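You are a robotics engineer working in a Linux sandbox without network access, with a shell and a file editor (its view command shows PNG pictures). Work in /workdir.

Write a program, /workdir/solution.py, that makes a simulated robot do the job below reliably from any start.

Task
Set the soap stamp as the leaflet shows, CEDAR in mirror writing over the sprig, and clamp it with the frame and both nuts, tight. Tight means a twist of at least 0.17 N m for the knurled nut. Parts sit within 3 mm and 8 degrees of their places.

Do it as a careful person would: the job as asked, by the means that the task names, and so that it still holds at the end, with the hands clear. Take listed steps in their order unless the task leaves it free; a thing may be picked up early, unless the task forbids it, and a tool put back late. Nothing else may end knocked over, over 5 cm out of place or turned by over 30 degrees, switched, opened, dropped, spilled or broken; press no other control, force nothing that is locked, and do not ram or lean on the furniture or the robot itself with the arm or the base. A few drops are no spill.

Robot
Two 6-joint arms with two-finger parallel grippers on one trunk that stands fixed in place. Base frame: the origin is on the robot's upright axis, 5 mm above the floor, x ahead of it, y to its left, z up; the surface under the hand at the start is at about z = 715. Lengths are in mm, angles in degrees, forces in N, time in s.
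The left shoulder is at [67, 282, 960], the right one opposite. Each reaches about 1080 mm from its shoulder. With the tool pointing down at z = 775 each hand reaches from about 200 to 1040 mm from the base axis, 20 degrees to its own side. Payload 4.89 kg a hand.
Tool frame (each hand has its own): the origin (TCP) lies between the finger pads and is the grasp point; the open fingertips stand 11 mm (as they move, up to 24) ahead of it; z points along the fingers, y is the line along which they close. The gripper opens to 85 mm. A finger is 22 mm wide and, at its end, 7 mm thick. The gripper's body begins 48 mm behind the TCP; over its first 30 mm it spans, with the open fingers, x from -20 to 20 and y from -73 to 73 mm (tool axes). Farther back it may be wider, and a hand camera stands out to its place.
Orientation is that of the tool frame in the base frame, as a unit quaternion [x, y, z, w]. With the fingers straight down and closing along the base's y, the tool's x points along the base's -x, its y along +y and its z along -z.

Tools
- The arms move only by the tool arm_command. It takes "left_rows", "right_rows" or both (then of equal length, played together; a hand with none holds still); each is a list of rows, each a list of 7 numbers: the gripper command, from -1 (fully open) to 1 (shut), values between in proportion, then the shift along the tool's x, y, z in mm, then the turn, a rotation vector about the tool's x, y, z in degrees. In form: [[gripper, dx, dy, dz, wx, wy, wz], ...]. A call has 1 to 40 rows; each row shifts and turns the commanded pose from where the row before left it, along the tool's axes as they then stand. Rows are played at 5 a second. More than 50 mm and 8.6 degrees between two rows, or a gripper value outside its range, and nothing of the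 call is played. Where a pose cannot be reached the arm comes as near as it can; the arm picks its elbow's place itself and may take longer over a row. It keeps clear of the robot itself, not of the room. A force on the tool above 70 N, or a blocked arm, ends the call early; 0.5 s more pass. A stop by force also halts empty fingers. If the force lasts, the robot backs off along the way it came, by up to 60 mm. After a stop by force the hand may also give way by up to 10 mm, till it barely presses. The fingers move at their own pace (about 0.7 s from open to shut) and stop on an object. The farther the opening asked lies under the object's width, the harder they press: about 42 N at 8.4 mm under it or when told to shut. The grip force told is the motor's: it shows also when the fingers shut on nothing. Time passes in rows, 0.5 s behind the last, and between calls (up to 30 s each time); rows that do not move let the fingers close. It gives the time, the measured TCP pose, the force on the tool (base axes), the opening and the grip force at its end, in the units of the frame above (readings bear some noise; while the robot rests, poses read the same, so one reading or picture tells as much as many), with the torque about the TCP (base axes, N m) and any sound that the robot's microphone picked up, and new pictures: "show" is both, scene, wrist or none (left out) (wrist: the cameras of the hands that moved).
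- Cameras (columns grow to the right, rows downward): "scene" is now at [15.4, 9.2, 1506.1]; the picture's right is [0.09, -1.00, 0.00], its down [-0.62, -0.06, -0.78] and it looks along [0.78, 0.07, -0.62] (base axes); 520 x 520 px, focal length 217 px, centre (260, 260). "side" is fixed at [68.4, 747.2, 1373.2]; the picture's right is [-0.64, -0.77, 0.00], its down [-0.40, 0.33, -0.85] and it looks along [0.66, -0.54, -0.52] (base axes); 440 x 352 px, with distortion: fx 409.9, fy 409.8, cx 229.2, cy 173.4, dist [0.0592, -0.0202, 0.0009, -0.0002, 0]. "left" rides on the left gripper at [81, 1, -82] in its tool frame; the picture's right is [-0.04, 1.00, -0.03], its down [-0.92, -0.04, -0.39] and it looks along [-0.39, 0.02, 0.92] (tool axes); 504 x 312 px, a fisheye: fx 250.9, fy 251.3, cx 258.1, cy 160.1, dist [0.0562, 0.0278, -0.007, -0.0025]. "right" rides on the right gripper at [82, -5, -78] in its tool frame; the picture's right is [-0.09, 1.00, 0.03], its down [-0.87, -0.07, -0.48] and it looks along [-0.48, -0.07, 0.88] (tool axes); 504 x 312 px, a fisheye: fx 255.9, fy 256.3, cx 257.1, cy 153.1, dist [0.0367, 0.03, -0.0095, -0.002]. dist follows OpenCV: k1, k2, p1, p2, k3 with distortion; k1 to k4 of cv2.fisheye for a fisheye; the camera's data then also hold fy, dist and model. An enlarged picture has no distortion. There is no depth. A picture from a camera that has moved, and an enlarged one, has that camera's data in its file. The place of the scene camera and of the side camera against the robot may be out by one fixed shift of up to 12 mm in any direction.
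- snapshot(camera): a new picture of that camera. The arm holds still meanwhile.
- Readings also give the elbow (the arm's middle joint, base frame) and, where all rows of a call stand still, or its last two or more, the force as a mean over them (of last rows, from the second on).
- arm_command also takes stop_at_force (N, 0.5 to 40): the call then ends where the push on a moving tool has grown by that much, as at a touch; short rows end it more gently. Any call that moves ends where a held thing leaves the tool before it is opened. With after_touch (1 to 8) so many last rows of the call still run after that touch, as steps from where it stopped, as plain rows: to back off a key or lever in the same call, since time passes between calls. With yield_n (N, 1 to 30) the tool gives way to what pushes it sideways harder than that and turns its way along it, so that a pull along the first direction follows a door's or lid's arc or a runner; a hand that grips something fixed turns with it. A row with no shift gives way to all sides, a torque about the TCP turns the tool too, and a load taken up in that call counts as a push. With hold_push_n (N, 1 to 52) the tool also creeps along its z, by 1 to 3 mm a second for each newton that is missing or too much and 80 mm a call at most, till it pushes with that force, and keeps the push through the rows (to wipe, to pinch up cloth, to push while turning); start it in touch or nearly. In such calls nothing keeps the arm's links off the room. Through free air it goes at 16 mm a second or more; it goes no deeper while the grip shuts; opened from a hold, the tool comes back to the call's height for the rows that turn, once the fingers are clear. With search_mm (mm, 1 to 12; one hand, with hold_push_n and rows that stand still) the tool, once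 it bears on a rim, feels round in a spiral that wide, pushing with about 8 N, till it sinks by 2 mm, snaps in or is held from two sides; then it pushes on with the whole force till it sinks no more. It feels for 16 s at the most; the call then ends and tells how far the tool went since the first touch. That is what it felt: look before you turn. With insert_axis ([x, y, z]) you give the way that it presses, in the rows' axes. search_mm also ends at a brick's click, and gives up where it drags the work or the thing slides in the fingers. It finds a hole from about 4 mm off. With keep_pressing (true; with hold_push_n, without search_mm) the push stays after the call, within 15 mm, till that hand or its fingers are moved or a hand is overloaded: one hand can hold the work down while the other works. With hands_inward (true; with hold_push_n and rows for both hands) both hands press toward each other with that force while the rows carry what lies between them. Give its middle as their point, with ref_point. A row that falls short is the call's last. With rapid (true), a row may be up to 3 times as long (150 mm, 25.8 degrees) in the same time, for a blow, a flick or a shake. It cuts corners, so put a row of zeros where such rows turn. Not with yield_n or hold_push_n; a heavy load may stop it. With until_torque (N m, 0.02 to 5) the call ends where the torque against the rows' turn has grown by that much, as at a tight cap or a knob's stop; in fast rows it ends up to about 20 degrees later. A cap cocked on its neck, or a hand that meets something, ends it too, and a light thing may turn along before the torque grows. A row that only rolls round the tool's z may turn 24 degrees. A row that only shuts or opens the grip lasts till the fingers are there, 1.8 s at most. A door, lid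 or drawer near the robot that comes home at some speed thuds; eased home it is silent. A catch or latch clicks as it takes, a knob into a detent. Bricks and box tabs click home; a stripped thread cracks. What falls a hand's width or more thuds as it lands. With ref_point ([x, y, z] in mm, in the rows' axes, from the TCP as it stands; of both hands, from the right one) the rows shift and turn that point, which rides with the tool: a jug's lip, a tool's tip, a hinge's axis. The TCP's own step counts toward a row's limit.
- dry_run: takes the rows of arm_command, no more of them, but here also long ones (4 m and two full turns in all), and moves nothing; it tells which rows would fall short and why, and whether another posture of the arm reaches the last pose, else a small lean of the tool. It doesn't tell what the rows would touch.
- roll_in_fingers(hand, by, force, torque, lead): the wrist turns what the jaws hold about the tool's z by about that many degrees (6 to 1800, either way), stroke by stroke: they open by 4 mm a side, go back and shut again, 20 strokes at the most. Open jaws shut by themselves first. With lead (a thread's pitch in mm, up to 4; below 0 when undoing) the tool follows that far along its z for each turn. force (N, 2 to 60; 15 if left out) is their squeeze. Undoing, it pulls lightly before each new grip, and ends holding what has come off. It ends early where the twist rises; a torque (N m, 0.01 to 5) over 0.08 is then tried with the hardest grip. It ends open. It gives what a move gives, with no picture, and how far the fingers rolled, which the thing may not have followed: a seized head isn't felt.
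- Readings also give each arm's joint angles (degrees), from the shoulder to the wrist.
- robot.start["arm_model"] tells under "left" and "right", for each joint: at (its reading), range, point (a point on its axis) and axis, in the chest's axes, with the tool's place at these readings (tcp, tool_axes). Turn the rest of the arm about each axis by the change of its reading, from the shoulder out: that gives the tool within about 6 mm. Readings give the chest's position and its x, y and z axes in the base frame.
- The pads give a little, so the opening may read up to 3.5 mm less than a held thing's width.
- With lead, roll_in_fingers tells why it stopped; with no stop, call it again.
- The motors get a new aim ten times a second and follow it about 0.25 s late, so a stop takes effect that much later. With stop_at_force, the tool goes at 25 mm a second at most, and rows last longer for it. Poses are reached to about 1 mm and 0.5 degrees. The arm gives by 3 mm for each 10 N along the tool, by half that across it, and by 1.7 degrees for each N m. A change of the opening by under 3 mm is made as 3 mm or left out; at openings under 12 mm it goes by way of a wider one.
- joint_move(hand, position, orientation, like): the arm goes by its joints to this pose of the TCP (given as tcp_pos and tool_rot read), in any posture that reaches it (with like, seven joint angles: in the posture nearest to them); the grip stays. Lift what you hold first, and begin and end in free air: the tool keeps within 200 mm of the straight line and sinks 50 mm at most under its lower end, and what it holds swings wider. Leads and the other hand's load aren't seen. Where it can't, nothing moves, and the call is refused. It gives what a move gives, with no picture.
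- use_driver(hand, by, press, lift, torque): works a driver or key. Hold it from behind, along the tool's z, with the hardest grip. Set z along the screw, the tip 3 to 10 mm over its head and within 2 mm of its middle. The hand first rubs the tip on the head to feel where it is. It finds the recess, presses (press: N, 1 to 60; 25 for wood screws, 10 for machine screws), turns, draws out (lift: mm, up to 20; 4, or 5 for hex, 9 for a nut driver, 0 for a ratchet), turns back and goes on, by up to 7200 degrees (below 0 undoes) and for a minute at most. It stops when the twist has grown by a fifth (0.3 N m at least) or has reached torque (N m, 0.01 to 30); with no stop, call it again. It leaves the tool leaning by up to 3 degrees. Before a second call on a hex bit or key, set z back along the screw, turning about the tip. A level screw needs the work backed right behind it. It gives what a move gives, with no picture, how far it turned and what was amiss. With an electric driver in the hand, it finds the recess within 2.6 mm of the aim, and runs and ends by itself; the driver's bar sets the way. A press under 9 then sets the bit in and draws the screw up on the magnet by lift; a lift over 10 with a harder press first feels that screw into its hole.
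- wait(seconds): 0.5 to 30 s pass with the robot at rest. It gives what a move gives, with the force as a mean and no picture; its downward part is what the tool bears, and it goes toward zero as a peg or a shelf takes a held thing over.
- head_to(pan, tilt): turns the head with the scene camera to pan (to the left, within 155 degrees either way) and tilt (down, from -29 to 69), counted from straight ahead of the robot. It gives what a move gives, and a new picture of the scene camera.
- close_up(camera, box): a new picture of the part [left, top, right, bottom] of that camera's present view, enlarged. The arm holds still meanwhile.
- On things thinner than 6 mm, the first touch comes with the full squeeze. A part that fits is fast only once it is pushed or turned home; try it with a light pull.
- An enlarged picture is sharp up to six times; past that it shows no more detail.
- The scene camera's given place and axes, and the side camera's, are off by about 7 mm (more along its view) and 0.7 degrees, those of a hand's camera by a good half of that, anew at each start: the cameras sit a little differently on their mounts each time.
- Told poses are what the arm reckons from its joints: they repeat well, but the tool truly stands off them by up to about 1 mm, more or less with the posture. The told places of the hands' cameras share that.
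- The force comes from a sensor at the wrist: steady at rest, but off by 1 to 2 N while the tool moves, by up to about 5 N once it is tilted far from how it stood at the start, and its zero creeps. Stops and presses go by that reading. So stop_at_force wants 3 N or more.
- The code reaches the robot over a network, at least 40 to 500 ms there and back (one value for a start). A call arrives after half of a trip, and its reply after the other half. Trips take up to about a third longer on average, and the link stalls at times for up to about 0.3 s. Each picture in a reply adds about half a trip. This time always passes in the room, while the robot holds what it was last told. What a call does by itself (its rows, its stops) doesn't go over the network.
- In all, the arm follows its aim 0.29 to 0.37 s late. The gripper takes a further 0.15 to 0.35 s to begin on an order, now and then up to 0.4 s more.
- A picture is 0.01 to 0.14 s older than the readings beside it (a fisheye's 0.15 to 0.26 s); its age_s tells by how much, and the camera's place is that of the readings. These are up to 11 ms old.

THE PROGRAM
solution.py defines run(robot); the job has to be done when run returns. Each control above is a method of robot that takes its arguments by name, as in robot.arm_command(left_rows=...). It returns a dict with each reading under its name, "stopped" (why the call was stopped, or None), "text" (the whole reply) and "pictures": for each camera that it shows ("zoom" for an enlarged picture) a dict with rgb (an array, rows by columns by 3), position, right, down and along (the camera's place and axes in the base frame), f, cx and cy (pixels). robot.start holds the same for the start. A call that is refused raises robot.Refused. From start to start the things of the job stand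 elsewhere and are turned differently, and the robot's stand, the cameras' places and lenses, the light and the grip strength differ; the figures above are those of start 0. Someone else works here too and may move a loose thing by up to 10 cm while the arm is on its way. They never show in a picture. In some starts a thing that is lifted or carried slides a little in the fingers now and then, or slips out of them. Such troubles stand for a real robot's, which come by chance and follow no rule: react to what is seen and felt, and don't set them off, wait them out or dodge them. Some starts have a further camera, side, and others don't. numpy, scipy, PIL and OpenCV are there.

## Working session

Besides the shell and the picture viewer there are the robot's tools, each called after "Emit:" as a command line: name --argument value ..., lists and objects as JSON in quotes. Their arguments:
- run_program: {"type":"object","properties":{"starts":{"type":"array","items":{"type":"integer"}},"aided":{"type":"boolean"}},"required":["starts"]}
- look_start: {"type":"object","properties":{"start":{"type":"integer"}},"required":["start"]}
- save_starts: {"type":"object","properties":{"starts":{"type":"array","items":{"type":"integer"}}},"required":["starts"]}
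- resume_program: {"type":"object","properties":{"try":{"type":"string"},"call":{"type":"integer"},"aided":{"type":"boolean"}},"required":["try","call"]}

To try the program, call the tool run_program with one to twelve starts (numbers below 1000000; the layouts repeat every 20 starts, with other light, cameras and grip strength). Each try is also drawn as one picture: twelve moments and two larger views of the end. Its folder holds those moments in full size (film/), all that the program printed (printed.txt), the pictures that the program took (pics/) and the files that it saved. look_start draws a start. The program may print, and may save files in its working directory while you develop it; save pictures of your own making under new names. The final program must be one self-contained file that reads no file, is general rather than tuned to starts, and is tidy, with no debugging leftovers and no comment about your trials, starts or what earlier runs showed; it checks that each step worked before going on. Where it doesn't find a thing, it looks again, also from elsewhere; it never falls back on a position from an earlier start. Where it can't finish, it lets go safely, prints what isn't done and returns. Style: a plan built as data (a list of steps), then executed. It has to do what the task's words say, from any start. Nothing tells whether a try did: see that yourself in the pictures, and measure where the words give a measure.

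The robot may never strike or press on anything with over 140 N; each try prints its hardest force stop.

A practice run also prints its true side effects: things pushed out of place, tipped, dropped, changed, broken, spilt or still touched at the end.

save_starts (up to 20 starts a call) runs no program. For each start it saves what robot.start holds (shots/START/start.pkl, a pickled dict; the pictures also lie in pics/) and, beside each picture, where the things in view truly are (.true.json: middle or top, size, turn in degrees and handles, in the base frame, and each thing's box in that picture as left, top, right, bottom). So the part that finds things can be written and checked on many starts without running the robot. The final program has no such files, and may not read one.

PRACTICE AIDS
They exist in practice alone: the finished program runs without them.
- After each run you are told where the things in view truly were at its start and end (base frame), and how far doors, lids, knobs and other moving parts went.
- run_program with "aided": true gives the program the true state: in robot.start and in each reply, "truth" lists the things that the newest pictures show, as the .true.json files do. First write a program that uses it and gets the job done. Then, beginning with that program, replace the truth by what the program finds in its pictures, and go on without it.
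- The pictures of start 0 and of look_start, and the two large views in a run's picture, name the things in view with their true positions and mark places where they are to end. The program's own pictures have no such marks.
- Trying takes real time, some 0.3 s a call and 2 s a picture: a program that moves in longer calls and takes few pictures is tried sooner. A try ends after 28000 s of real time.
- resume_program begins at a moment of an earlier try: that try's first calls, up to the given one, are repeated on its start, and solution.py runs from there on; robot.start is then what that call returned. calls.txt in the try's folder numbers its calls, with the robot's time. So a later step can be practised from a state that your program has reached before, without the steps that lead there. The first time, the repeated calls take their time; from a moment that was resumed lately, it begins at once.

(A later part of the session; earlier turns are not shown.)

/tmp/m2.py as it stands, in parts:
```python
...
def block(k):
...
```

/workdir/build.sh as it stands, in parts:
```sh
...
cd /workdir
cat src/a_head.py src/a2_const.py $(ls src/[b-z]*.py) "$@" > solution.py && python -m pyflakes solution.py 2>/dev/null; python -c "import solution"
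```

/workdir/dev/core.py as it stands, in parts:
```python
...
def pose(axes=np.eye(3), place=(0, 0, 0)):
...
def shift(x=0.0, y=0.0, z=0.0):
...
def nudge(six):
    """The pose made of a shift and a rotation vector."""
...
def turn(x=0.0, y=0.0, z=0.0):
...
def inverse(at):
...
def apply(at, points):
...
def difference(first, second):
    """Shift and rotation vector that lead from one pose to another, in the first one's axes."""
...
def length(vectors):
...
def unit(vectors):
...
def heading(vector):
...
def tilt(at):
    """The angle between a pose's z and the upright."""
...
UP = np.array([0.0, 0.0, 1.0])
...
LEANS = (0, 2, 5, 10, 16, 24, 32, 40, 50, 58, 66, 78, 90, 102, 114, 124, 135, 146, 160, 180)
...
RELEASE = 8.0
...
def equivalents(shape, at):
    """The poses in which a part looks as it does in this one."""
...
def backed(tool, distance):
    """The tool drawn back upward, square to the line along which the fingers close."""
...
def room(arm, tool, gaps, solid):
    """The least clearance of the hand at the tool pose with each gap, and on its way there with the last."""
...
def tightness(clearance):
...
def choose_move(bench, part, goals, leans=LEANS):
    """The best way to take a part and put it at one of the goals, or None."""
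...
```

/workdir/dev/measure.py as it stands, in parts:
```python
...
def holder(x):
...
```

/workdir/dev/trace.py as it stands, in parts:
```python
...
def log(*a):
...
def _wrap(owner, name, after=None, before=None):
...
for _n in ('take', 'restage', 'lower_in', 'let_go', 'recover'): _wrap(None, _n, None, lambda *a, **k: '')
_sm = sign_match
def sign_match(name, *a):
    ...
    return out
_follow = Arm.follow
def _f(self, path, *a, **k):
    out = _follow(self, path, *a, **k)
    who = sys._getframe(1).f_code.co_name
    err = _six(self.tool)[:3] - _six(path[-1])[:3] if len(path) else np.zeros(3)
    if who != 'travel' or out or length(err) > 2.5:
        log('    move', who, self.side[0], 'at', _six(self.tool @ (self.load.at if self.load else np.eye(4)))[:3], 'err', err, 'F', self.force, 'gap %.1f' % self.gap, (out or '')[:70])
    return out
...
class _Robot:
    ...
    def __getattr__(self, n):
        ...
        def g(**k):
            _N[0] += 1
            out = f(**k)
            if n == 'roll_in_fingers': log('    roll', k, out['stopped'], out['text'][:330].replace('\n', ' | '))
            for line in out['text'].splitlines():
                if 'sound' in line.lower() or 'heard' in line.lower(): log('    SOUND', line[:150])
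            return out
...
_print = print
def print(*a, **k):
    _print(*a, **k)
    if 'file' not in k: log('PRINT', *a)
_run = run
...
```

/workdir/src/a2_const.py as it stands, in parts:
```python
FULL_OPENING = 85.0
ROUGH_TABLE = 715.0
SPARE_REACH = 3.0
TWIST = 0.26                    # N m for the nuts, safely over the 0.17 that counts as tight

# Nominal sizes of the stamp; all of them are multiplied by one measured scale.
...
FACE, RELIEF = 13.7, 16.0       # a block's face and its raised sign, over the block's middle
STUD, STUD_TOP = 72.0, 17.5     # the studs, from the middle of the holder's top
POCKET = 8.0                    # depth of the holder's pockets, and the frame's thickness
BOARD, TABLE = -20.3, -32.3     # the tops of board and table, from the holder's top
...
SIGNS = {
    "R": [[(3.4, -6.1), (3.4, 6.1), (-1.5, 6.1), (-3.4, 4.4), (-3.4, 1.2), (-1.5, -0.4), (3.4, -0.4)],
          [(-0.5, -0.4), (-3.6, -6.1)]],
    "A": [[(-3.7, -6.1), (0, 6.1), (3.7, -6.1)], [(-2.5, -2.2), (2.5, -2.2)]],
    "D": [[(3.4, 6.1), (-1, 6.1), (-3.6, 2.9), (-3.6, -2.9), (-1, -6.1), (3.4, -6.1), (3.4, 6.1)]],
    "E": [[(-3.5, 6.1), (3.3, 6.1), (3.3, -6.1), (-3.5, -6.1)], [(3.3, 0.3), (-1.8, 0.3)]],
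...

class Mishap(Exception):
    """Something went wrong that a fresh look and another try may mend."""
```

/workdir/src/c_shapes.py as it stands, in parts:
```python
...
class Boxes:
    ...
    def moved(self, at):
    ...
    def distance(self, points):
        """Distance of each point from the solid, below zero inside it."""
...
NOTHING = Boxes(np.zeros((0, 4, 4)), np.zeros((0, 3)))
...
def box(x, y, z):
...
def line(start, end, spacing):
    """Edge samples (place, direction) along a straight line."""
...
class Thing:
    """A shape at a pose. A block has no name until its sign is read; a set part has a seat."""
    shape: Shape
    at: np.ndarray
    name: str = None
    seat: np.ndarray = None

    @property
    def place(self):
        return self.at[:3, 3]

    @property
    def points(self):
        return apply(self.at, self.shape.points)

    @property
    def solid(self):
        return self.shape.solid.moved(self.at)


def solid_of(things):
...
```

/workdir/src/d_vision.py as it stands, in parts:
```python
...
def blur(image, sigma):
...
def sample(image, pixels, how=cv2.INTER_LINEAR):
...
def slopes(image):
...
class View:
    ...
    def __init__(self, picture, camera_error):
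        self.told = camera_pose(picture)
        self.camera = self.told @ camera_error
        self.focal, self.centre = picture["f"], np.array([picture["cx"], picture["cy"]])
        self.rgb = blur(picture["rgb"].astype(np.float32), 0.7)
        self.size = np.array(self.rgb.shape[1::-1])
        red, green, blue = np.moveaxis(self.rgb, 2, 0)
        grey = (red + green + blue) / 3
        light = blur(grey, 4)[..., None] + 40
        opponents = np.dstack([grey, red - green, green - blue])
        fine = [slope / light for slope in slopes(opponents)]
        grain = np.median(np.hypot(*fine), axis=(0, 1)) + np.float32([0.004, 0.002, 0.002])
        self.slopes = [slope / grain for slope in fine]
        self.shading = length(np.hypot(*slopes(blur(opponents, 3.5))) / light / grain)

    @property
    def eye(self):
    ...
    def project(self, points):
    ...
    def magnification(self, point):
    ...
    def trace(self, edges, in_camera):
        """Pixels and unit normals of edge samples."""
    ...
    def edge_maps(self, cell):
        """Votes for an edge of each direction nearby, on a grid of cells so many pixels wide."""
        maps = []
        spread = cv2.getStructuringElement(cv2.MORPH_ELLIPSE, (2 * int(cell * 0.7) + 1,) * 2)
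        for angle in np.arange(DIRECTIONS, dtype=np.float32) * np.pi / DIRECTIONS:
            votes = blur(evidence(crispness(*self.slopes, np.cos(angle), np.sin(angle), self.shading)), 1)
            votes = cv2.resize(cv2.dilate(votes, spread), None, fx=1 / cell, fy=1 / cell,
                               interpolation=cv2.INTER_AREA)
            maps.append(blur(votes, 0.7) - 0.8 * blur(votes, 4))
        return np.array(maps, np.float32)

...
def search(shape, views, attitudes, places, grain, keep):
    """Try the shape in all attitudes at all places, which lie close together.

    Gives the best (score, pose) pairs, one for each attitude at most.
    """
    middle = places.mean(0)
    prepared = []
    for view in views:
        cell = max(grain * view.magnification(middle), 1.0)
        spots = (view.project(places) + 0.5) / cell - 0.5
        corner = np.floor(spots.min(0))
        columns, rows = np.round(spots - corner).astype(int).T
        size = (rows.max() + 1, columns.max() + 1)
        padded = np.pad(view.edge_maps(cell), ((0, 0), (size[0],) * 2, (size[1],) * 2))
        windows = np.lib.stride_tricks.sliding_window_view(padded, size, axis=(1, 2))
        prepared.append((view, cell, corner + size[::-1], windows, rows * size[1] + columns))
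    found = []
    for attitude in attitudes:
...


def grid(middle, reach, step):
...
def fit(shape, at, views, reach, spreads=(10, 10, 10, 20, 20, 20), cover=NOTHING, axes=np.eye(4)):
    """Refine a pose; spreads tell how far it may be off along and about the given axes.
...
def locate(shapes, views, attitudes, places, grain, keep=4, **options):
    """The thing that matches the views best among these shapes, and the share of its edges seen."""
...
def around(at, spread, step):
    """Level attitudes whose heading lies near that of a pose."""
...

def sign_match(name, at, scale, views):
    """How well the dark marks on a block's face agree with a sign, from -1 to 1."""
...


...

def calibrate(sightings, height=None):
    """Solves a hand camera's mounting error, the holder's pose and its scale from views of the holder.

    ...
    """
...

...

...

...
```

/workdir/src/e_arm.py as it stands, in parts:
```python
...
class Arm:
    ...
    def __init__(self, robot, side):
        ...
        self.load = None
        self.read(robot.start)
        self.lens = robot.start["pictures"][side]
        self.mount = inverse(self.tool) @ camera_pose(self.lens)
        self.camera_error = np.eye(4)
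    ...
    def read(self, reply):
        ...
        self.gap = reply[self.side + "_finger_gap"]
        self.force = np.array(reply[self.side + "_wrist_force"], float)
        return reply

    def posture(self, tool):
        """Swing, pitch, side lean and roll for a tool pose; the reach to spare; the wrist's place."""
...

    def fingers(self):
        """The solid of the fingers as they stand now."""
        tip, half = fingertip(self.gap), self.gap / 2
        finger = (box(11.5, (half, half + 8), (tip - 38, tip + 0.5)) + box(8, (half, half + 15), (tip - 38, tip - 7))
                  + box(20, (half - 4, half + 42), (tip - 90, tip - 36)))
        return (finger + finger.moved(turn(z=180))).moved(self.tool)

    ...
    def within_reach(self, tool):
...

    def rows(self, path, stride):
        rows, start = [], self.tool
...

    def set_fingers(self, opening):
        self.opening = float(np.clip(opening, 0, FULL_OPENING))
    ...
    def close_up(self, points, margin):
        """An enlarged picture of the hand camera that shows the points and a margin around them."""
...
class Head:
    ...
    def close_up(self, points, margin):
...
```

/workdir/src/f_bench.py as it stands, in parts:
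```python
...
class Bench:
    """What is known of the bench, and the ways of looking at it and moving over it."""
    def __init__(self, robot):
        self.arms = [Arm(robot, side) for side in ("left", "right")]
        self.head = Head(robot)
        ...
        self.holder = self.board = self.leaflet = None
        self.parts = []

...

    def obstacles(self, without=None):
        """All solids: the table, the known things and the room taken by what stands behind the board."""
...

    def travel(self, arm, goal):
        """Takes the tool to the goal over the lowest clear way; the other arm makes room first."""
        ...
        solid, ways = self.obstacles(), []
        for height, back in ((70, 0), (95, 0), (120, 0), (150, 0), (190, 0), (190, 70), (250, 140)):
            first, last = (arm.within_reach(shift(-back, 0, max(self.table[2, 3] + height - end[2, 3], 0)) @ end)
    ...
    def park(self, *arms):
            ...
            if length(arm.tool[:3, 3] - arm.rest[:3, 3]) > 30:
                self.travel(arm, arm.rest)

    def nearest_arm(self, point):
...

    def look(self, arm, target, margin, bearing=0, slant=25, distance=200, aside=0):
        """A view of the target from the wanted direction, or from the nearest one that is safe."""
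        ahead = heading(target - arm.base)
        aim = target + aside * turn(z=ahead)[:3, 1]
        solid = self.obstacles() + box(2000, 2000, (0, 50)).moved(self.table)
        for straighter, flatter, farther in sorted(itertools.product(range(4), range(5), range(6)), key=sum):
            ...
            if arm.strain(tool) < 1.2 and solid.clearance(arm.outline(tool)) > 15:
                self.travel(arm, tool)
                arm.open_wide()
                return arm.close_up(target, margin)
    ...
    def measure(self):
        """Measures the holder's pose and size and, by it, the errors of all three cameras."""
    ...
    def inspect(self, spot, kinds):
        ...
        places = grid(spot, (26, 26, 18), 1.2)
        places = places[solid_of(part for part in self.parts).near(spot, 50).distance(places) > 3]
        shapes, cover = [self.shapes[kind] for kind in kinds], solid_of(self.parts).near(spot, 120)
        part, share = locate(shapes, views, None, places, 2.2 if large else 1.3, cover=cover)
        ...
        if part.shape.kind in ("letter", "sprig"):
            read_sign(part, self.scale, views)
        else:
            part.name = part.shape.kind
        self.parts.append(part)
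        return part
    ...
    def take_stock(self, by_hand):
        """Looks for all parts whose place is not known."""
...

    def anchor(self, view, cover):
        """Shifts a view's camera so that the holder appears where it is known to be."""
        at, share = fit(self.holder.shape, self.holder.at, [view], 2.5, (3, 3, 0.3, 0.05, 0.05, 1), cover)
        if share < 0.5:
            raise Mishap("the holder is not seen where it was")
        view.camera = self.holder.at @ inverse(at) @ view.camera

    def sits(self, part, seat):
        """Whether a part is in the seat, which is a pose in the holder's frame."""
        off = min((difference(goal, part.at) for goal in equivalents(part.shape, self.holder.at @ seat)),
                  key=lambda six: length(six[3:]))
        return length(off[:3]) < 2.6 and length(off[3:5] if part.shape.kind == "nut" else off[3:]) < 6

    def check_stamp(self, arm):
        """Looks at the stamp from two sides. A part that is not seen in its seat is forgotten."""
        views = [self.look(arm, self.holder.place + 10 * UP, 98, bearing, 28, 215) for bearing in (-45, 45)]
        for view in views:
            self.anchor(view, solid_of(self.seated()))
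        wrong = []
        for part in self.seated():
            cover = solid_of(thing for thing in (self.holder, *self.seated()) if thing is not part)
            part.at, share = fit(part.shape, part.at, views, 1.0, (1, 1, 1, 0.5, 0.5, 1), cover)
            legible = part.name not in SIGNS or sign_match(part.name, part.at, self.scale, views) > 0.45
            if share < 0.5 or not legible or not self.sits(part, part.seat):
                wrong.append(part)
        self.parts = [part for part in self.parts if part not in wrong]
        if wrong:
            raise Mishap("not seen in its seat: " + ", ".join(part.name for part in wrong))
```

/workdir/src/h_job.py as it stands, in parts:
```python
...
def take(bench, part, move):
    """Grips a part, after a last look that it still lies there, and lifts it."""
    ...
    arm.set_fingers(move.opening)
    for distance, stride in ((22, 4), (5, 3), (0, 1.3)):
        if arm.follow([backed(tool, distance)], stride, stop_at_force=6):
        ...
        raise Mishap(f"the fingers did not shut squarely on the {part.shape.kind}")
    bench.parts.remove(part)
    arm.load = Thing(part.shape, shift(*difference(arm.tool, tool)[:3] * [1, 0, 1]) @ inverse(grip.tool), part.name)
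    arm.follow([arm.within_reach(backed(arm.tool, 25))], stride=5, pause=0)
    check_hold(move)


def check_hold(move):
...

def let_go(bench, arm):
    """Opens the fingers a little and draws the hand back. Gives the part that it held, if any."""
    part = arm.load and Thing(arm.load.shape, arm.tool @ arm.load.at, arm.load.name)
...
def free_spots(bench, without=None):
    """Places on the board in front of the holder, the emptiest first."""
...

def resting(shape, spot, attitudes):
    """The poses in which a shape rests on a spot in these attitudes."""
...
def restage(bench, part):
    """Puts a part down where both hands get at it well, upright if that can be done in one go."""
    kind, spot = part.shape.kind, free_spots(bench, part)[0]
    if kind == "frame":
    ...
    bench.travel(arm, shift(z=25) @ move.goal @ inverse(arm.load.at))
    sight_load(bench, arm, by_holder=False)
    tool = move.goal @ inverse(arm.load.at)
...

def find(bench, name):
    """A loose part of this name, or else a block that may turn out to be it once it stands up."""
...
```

View /workdir/pics/m.png

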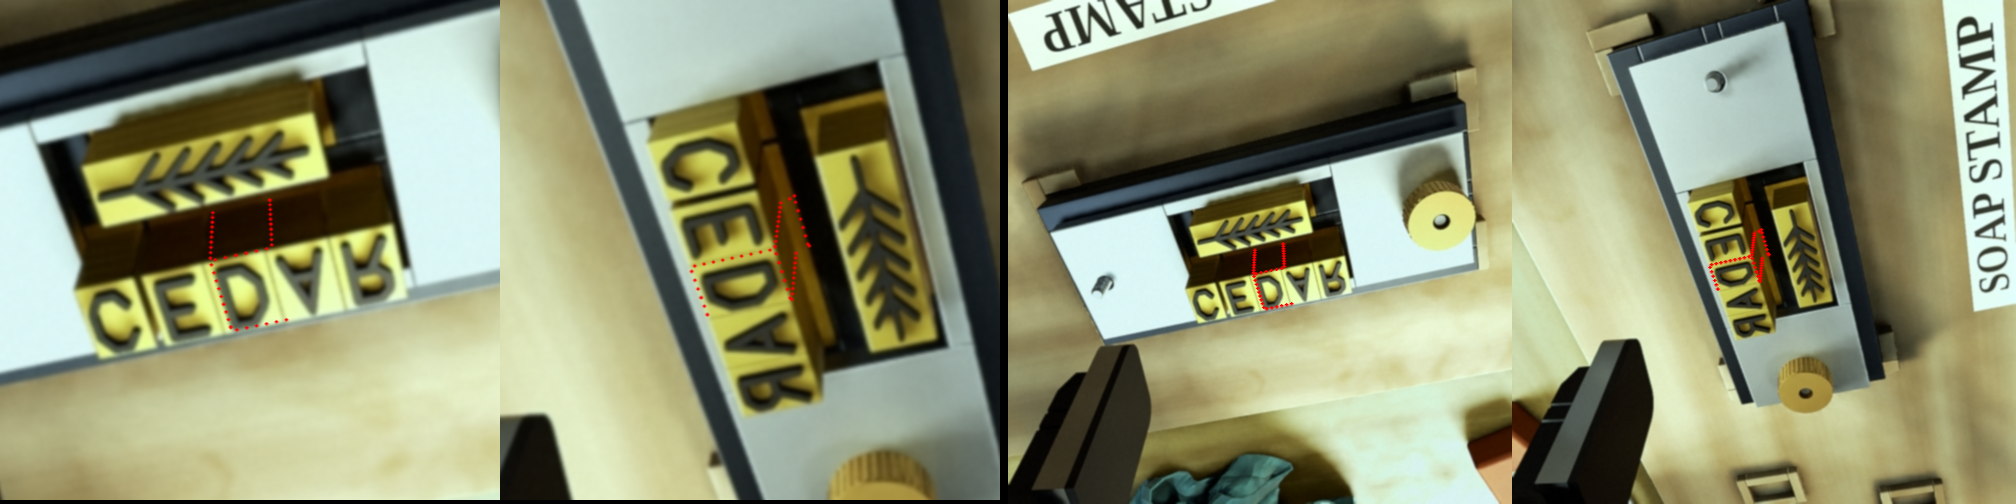

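```bash
cd /workdir && python - <<'E'
def sub(f,pairs):
    s=open(f).read()
    for a,b in pairs:
        if isinstance(a,tuple):
            i=s.index(a[0]); j=s.index(a[1],i) if a[1] else len(s); s=s[:i]+b+s[j:]
        else:
            assert a in s,(f,a); s=s.replace(a,b)
    open(f,'w').write(s)
import inspect
open('dev/edit.py','w').write('''def sub(f,pairs):
    f='/workdir/'+f
    s=open(f).read()
    for a,b in pairs:
        if isinstance(a,tuple):
            i=s.index(a[0]); j=s.index(a[1],i) if a[1] else len(s); s=s[:i]+b+s[j:]
        else:
            assert a in s,(f,a); s=s.replace(a,b)
    open(f,'w').write(s)
''')
sub('src/a2_const.py',[('''

class Mishap''','''

@dataclass(frozen=True)
class Seat:
    """Where the middle of a part belongs, from the middle of the holder's top."""
    name: str
    place: tuple


ROW = [Seat(letter, (-27.0 + 13 * number, 13.3, 8)) for number, letter in enumerate(reversed("CEDAR"))]
SPRIG, FRAME = Seat("sprig", (0, -15.3, 8)), Seat("frame", (0, 0, 4))
NUTS = {"left": Seat("nut", (-STUD, 0, 13.5)), "right": Seat("nut", (STUD, 0, 13.5))}


class Mishap''')])
sub('src/c_shapes.py',[('''A block has no name until its sign is read; a set part has a seat.''','''A block has no name until its sign is read.'''),("    seat: np.ndarray = None\n","")])
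sub('src/d_vision.py',[(("def sign_match(","def calibrate("),'''def sign_match(name, at, scale, views, reach):
    """How well the marks on a block's face agree with a sign, from -1 to 1, and at which pose near this one."""
    cell, border = 0.2, round(reach / 0.2)
    half = np.array([112, 32] if name == "sprig" else [29, 42])
    face = grid([0, 0, FACE / cell], (*half + border, 0), 1).reshape(*2 * (half[::-1] + border) + 1, 3) * cell
    matches = []
    for view in views:
        eye = unit(apply(inverse(at), view.eye))
        drawn = np.zeros(2 * half[::-1] + 1, np.float32)
        for rise in np.linspace(0, RELIEF - FACE, 4):
            strokes = [(stroke - rise * eye[:2] / max(eye[2], 0.3)) / cell + half for stroke in SIGNS[name]]
            cv2.polylines(drawn, [stroke.round().astype(np.int32) for stroke in strokes], False, 1,
                          6 if name == "sprig" else 10)
        seen = sample(view.rgb, view.project(apply(at, face * scale)))
        yellow = seen[..., :2].mean(2) - 0.8 * seen[..., 2]
        matches.append(-cv2.matchTemplate(yellow, blur(drawn, 1.5), cv2.TM_CCOEFF_NORMED))
    _, match, _, corner = cv2.minMaxLoc(np.mean(matches, 0))
    return match, at @ shift(*np.subtract(corner, border) * cell * scale)


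def read_sign(block, scale, views, reach=0.2):
    """The block with its name and turned the right way round, where its sign is clear; else as it is."""
    names = ["sprig"] if block.shape.kind == "sprig" else [seat.name for seat in ROW]
    readings = sorted(((*sign_match(name, block.at @ turn(z=angle), scale, views, reach), name)
                       for name in names for angle in (0, 180)), key=lambda reading: -reading[0])
    match, at, name = readings[0]
    clear = tilt(at) < 45 and match > max(0.55, readings[1][0] + 0.04)
    return Thing(block.shape, at, name) if clear else block


'''),
('''        maps = []
        spread =''','''        if cell in self.maps:
            return self.maps[cell]
        maps = []
        spread ='''),
("        return np.array(maps, np.float32)","        return self.maps.setdefault(cell, np.array(maps, np.float32))"),
("        self.shading = length(np.hypot(*slopes(blur(opponents, 3.5))) / light / grain)\n","        self.shading = length(np.hypot(*slopes(blur(opponents, 3.5))) / light / grain)\n        self.maps = {}\n"),
("cell = max(grain * view.magnification(middle), 1.0)","cell = max(round(4 * grain * view.magnification(middle)) / 4, 1.0)")])
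sub('src/e_arm.py',[
("        self.read(robot.start)\n","        self.read(robot.start)\n        self.aim = self.tool\n"),
('''        self.force = np.array(reply[self.side + "_wrist_force"], float)
''','''        self.force = np.array(reply[self.side + "_wrist_force"], float)
        self.elbow = np.array(reply[self.side + "_elbow"], float)
'''),
('''    def fingers(self):''','''    def bulk(self):
        """A solid that encloses hand and forearm as they stand now."""
        spheres = self.spheres(self.tool, self.gap)
        forearm = np.c_[np.linspace(spheres[-1, :3], self.elbow, 6), np.full(6, 60)]
        return sum((box(radius, radius, radius).moved(shift(*middle))
                    for *middle, radius in np.vstack([spheres, forearm]) if radius), NOTHING)

    def fingers(self):'''),
(("        finger = (box(11.5","        return (finger +"),'''        pad = (tip - 38, tip + 0.5)
        finger = (box(11.5, (half - 0.3, half + 7.5), pad) + box(8, (half, half + 14), (tip - 70, tip - 7))
                  + box(19, (half + 3, half + 36), (tip - 90, tip - 42)))
'''),
(("    def rows(self","    def set_fingers"),'''    def rows(self, path, stride, pause):
        """The rows along a path. They start from the last aim, drawn a little toward the noisy reading."""
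        off = difference(self.aim, self.tool)
        start = self.aim @ nudge(off * (0.3 if length(off) < 4 else 1))
        rows, grip = [], 1 - 2 * self.opening / FULL_OPENING
        for end in path:
            step = difference(start, end)
            count = int(max(length(step[:3]) / stride, length(step[3:]) / 8.4)) + 1
            for done in range(count):
                axes = turn(*step[3:] * done / count)[:3, :3]
                rows.append([grip, *(axes.T @ step[:3] / count), *(step[3:] / count)])
            start = self.aim = end
        return np.array(rows + [[grip, 0, 0, 0, 0, 0, 0]] * pause).tolist()

    def follow(self, path, stride=45, pause=2, **options):
        """Moves through the poses and stands still for some rows. Tells why it stopped early, if it did."""
        rows = self.rows(path, stride, pause)
        for first in range(0, len(rows), 40):
            reply = self.read(self.robot.arm_command(**{self.side + "_rows": rows[first:first + 40]}, **options))
            if reply["stopped"]:
                self.aim = self.tool
                return reply["stopped"]
        return None

    def screw(self):
        """Turns the nut between the fingers down its thread for a while. Tells whether it is tight."""
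        reply = self.read(self.robot.roll_in_fingers(hand=self.side, by=1800, force=20, torque=TWIST, lead=1))
        self.aim, self.opening = self.tool, self.gap
        return "torque asked" in (reply["stopped"] or "")

''')])
sub('src/f_bench.py',[
(("        self.parts = []","    def obstacles("),'''        self.loose, self.stamp = [], {}

    @property
    def parts(self):
        return [*self.stamp.values(), *self.loose]

    def things(self, without=None):
        return [thing for thing in (self.holder, self.board, self.leaflet, *self.parts)
                if thing not in (None, without)]

    def pose_of(self, seat):
        return self.holder.at @ shift(*np.multiply(seat.place, self.scale))

    def shape_of(self, seat):
        return self.shapes.get(seat.name, self.shapes["letter"])

    def other(self, arm):
        return self.arms[arm is self.arms[0]]

'''),
(("    def travel(self","        for height, back"),'''    def travel(self, arm, goal, alone=True):
        """Takes the tool to the goal over the lowest clear way, by default with the other arm parked."""
        if alone:
            self.park(self.other(arm))
        solid, ways = self.obstacles() + self.other(arm).bulk(), []
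'''),
("self.travel(arm, arm.rest)","self.travel(arm, arm.rest, alone=False)"),
("distance=200, aside=0):","distance=200, aside=0, alone=True):"),
("        ahead = heading(target - arm.base)\n","        if alone:\n            self.park(self.other(arm))\n        ahead = heading(target - arm.base)\n"),
("solid = self.obstacles() + box(2000, 2000, (0, 50))","solid = self.obstacles() + self.other(arm).bulk() + box(2000, 2000, (0, 50))"),
("                self.travel(arm, tool)\n","                self.travel(arm, tool, alone)\n"),
("solid_of(part for part in self.parts).near","solid_of(self.parts).near"),
('''            read_sign(part, self.scale, views)
''','''            part = read_sign(part, self.scale, views)
'''),
("        self.parts.append(part)","        self.loose.append(part)"),
(("    def anchor(self",None),'''    def anchor(self, view, cover):
        """Shifts a view's camera so that the holder appears where it is known to be, if the view shows it."""
        at, share = fit(self.holder.shape, self.holder.at, [view], 2.5, (1, 1, 0.2, 0.03, 0.03, 0.3), cover)
        if share > 0.55:
            view.camera = self.holder.at @ inverse(at) @ view.camera
        return view

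    def seen_in(self, seat, views):
        """The part that the views show in a seat, if any. A nut may stand anywhere on its thread."""
        shape, at = self.shape_of(seat), self.pose_of(seat)
        cover = solid_of([self.holder, *(part for other, part in self.stamp.items() if other != seat)])
        if seat.name in SIGNS:
            part = read_sign(Thing(shape, at), self.scale, views, reach=3)
        else:
            places = grid(at[:3, 3] + 4 * UP, (0, 0, 5), 0.5) if seat.name == "nut" else at[None, :3, 3]
            part, share = locate([shape], views, around(at, 0, 1), places, 1.3, 1,
                                 spreads=(2, 2, 2, 1, 1, 1), cover=cover)
            part.name = seat.name if share > 0.62 else None
        off = difference(at, part.at)
        high = STUD_TOP - POCKET if seat.name == "nut" else 1.5
        if part.name == seat.name and length(off[:2]) < 3.2 and -1.5 < off[2] < high and length(off[3:]) < 6:
            return part
        return None

    def check_stamp(self, arm, *expected):
        """Looks which seats are filled, and looks again from elsewhere where an expected part is not seen."""
        expected, found = {*expected, *self.stamp}, {}
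        for stands in (((-45, 28), (45, 28)), ((-80, 15), (15, 22)), ((80, 15), (-15, 38))):
            views = [self.anchor(self.look(arm, self.holder.place + 10 * UP, 98, *stand, 215),
                                 solid_of(self.stamp.values())) for stand in stands]
            for seat in (*ROW, SPRIG, FRAME, *NUTS.values()):
                if seat not in found and (part := self.seen_in(seat, views)):
                    found[seat] = part
            if expected <= set(found):
                break
        self.stamp = found
''')])
sub('src/h_job.py',[
("bench.parts.remove(part)","bench.loose.remove(part)"),
("((22, 4), (5, 3), (0, 1.3))","((22, 4), (0, 2))"),
(("def let_go(","def resting("),'''def let_go(arm):
    """Opens the fingers a little and draws the hand back."""
    arm.load = None
    arm.set_fingers(max(arm.opening, arm.gap + RELEASE * (arm.gap > arm.opening + 2)))
    arm.follow([arm.within_reach(backed(arm.tool, 30))], stride=6)


def sight_load(bench, arm):
    """Measures how the part lies in the fingers, with both hands' cameras and against the holder."""
    load = arm.load
    between = ((arm.tool @ load.at)[:3, 3] + bench.holder.place) / 2
    views = [bench.look(bench.other(arm), between, 110, 25 * np.sign(arm.base[1]), 55, 330, alone=False),
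             arm.close_up(np.vstack([apply(arm.tool, load.points), bench.holder.points]), 12)]
    for view in views:
        bench.anchor(view, arm.fingers() + load.solid.moved(arm.tool) + solid_of(bench.stamp.values()))
    at = arm.tool @ load.at
    options = dict(spreads=(2, 1, 2, 0.1, 2, 0.2), cover=arm.fingers(), axes=arm.tool)
    seen, share = fit(load.shape, at, views, 1.5, **options)
    attitudes = [pose((arm.tool @ turn(y=angle) @ load.at)[:3, :3]) for angle in range(-40, 41, 2)]
    places = apply(pose(arm.tool[:3, :3], at[:3, 3]), grid(0, (14, 1, 14), 0.5))
    slid, better = locate([load.shape], views, attitudes, places, 1.2, **options)
    if max(share, better) < 0.55:
        raise Mishap(f"the {load.shape.kind} is not seen in the fingers")
    load.at = inverse(arm.tool) @ (slid.at if better > share + 0.05 else seen)


def free_spot(bench, shape, without=None):
    """The emptiest place on the board in front of the holder."""
    spots = apply(bench.board.at, np.array([[x, -85, BOARD] for x in range(-140, 101, 20)]) * bench.scale)
    span = np.outer(np.linspace(-1, 1, 7) * shape.points[:, 0].max(), bench.board.at[:3, 0])
    loose = solid_of(part for part in bench.loose if part is not without)
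    return max(spots, key=lambda spot: min(*loose.distance(spot + span), 100) - length(spot - bench.holder.place) / 20)


'''),
("free_spots(bench, part)[0]","free_spot(bench, part.shape, part)"),
("sight_load(bench, arm, by_holder=False)","check_hold(move)\n    sight_load(bench, arm)"),
("    let_go(bench, arm)\n    if not","    let_go(arm)\n    if not"),
(("def find(bench",None),'''def find(bench, seat):
    """A loose part for the seat, or else a block that may turn out to be it once it stands up."""
    for by_hand in (False, True):
        bench.take_stock(by_hand)
        likely = [part for part in bench.loose if part.shape is bench.shape_of(seat) and part.name in (seat.name, None)]
        if likely:
            return min(likely, key=lambda part: (part.name is None, length(part.place - bench.holder.place)))
    raise Mishap(f"the {seat.name} is not found")


def fetch(bench, seat, leans):
    """Takes the seat's part in a grip that serves to set it, regripping by way of the board if need be."""
    for _ in range(7):
        part = find(bench, seat)
        move = part.name and choose_move(bench, part, equivalents(part.shape, bench.pose_of(seat)), leans)
        if move:
            take(bench, part, move)
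            return move
        restage(bench, part)
    raise Mishap(f"no grip serves to set the {seat.name}")


def lower_in(bench, move, hover, gates, end, offset=0.0):
    """Lowers the held part from one height over its goal to another, so far off along the holder's x.

    It goes slowly through the gates, the heights at which it enters something.
    """
    arm, along = move.arm, bench.holder.at[:3, 0]

    def tool(height, aside=(0, 0)):
        return shift(*offset * along + [*aside, height]) @ move.goal @ inverse(arm.load.at)

    legs = [leg for gate in gates for leg in ((gate + 2.5, 4), (gate - 2, 1.2))] + [(end, 1.4)]
    bench.travel(arm, arm.within_reach(tool(hover)))
    for aside in ((0, 0), (0, 0), (0.9, 0), (-0.9, 0), (0, 0.9), (0, -0.9)):
        check_hold(move)
        sight_load(bench, arm)
        if room(arm, tool(0), (move.grip.width,), bench.obstacles()) < -0.5 or arm.posture(tool(0))[1] < 0:
            raise Mishap("the part has slid too far in the fingers")
        for height, stride in legs:
            if arm.follow([tool(height, aside)], stride, stop_at_force=9):
                break
        check_hold(move)
        if arm.tool[2, 3] - tool(0)[2, 3] < max(end, 0) + 2.2:
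            return
        arm.follow([shift(z=tool(hover)[2, 3] - arm.tool[2, 3]) @ arm.tool], stride=5, pause=3)
    raise Mishap("the part does not go into its seat")


def leave_in(bench, arm, seat):
    """Lets go of the part and makes sure that it is in its seat."""
    let_go(arm)
    bench.stamp[seat] = Thing(bench.shape_of(seat), bench.pose_of(seat), seat.name)
    bench.check_stamp(arm)
    if seat not in bench.stamp:
        raise Mishap(f"the {seat.name} is not seen in its seat")


def set_letter(bench, seat):
    """Lowers a letter into the row with a gap, then slides it up to its left neighbour if others follow."""
    move = fetch(bench, seat, LEANS[:7])
    arm, last = move.arm, seat is ROW[-1]
    lower_in(bench, move, 42, (30, POCKET), 2.5, offset=1.1 if last else 3)
    if not last:
        arm.follow([shift(*-6 * bench.holder.at[:3, 0]) @ arm.aim], stride=0.5, stop_at_force=5)
    arm.follow([shift(z=-5) @ arm.aim], stride=0.8, stop_at_force=6)
    leave_in(bench, arm, seat)


def set_sprig(bench, seat):
    move = fetch(bench, seat, LEANS[:7])
    lower_in(bench, move, 42, (POCKET,), -1.5)
    leave_in(bench, move.arm, seat)


def lay_frame(bench, seat):
    move = fetch(bench, seat, LEANS[:6])
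    lower_in(bench, move, 36, (22,), -1.5)
    leave_in(bench, move.arm, seat)


def screw_nut(bench, seat):
    """Sets a nut on its stud, unless one stands there, and turns it down till it is tight."""
    if seat in bench.stamp:
        nut = bench.stamp[seat]
        nut.at = shift(z=nut.place[2] - bench.pose_of(seat)[2, 3]) @ bench.pose_of(seat)
        move = choose_move(bench, nut, [bench.pose_of(seat)], LEANS[:2])
        if not move:
            raise Mishap("no grip gets at the nut on its stud")
        grasp(bench, nut, move)
    else:
        move = fetch(bench, seat, LEANS[:2])
        rise = (STUD_TOP - POCKET) * bench.scale
        lower_in(bench, move, rise + 14, (rise,), rise - 3.7)
    move.arm.load = None
    if not any(move.arm.screw() for _ in range(6)):
        raise Mishap("the nut does not tighten")
    leave_in(bench, move.arm, seat)
    if bench.stamp[seat].place[2] > bench.pose_of(seat)[2, 3] + 1.5:
        raise Mishap("the nut binds before it is down")


# ---------------------------------------------------------------- the plan

@dataclass(frozen=True)
class Step:
    title: str
    action: object
    seat: Seat = None


PLAN = [
    Step("measure the holder", lambda bench, _: bench.measure()),
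    *(Step(f"set the letter {seat.name}", set_letter, seat) for seat in ROW),
    Step("set the sprig", set_sprig, SPRIG),
    Step("lay the frame on", lay_frame, FRAME),
    *(Step(f"screw the {side} nut tight", screw_nut, seat) for side, seat in NUTS.items()),
]


def pending(bench, finished):
    """The steps that are left. A filled seat speaks for itself, but not for a nut's tightness."""
    def holds(step):
        felt = step in finished or step.action in (set_letter, set_sprig, lay_frame)
        return felt and (step.seat is None or step.seat in bench.stamp)

    return [step for step in PLAN if not holds(step)]


def free_hands(bench):
    """Puts down what a hand still holds and draws both hands back."""
    for arm in bench.arms:
        if arm.load and arm.gap > arm.opening + 3:
            arm.follow([arm.within_reach(shift(z=40) @ arm.tool)], stride=6)
            points = apply(arm.tool, arm.load.points)
            lowest = np.r_[points.mean(0)[:2], points[:, 2].min()]
            bench.travel(arm, shift(*free_spot(bench, arm.load.shape) + 30 * UP - lowest) @ arm.tool)
            arm.follow([shift(z=-45) @ arm.tool], stride=1.5, stop_at_force=4)
        if arm.opening < FULL_OPENING:
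            let_go(arm)


def recover(bench):
    """Frees the hands and forgets where the parts were, so that they are looked for afresh."""
    free_hands(bench)
    bench.loose = []
    if bench.shapes:
        bench.check_stamp(bench.nearest_arm(bench.holder.place))


def attempt(title, action, bench, *arguments):
    try:
        action(bench, *arguments)
    except (Mishap, bench.robot.Refused) as trouble:
        print(f"{title}: {trouble}")
        return False
    return True


def run(robot):
    bench, finished, mishaps = Bench(robot), set(), 0
    while mishaps < PATIENCE and (steps := pending(bench, finished)):
        step = steps[0]
        if attempt(step.title, step.action, bench, step.seat):
            finished.add(step)
            print("done:", step.title)
        else:
            mishaps += 1
            if not any(attempt("recover", recover, bench) for _ in range(3)):
                break
    attempt("free the hands", free_hands, bench)
    attempt("park the hands", Bench.park, bench, *bench.arms)
    for step in pending(bench, finished):
        print("not done:", step.title)
''')])
sub('src/f_bench.py',[("        self.arms = [","        self.robot = robot\n        self.arms = ["),("def check_stamp(self, arm, *expected)","def check_stamp(self, arm)"),("        expected, found = {*expected, *self.stamp}, {}\n","        found = {}\n"),("if expected <= set(found)","if set(self.stamp) <= set(found)")])
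sub('src/a2_const.py',[("SPARE_REACH = 3.0\n","SPARE_REACH = 3.0\nPATIENCE = 14                   # mishaps before giving up\n")])
sub('dev/trace.py',[(("_sm = sign_match","_follow = Arm"),'''_sm = sign_match; _SM = []
def sign_match(name, *a):
    out = _sm(name, *a); _SM.append((round(out[0], 2), name)); return out
def _signs():
    out = sorted(_SM)[::-1][:2]; _SM.clear(); return ' '.join('%s%.2f' % (n[0], m) for m, n in out)
_wrap(Bench, 'check_stamp', lambda o, b, *a: [(s.name, difference(b.pose_of(s), p.at)[:3].round(1).tolist()) for s, p in b.stamp.items()][-3:])
_wrap(None, 'read_sign', lambda o, *a: (o.name, _signs()))
PATIENCE = 5
'''),("out['text'][:330].replace('\\n', ' | ')","out.get('fingers rolled'), out[k['hand'] + '_tcp_pos'], out[k['hand'] + '_moment']"),
("if 'sound' in line.lower() or 'heard' in line.lower(): log('    SOUND', line[:150])","if not line.startswith(('left_', 'right_', 'chest', 'head pan', 'time_s', 'stopped', 'fingers rolled', 'strokes')) and n in ('arm_command', 'roll_in_fingers'): log('    NOTE', line[:150])"),
("    _print(*a, **k)\n","    if 'file' in k or a[0] != 'done:': _print(*a, **k)\n"),("(out or '')[:70]","(out or '')[8:].replace('the force on the tool changed by as much', 'FORCE')[:90]")])
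E
./build.sh dev/trace.py
```

```text
(no output)
```

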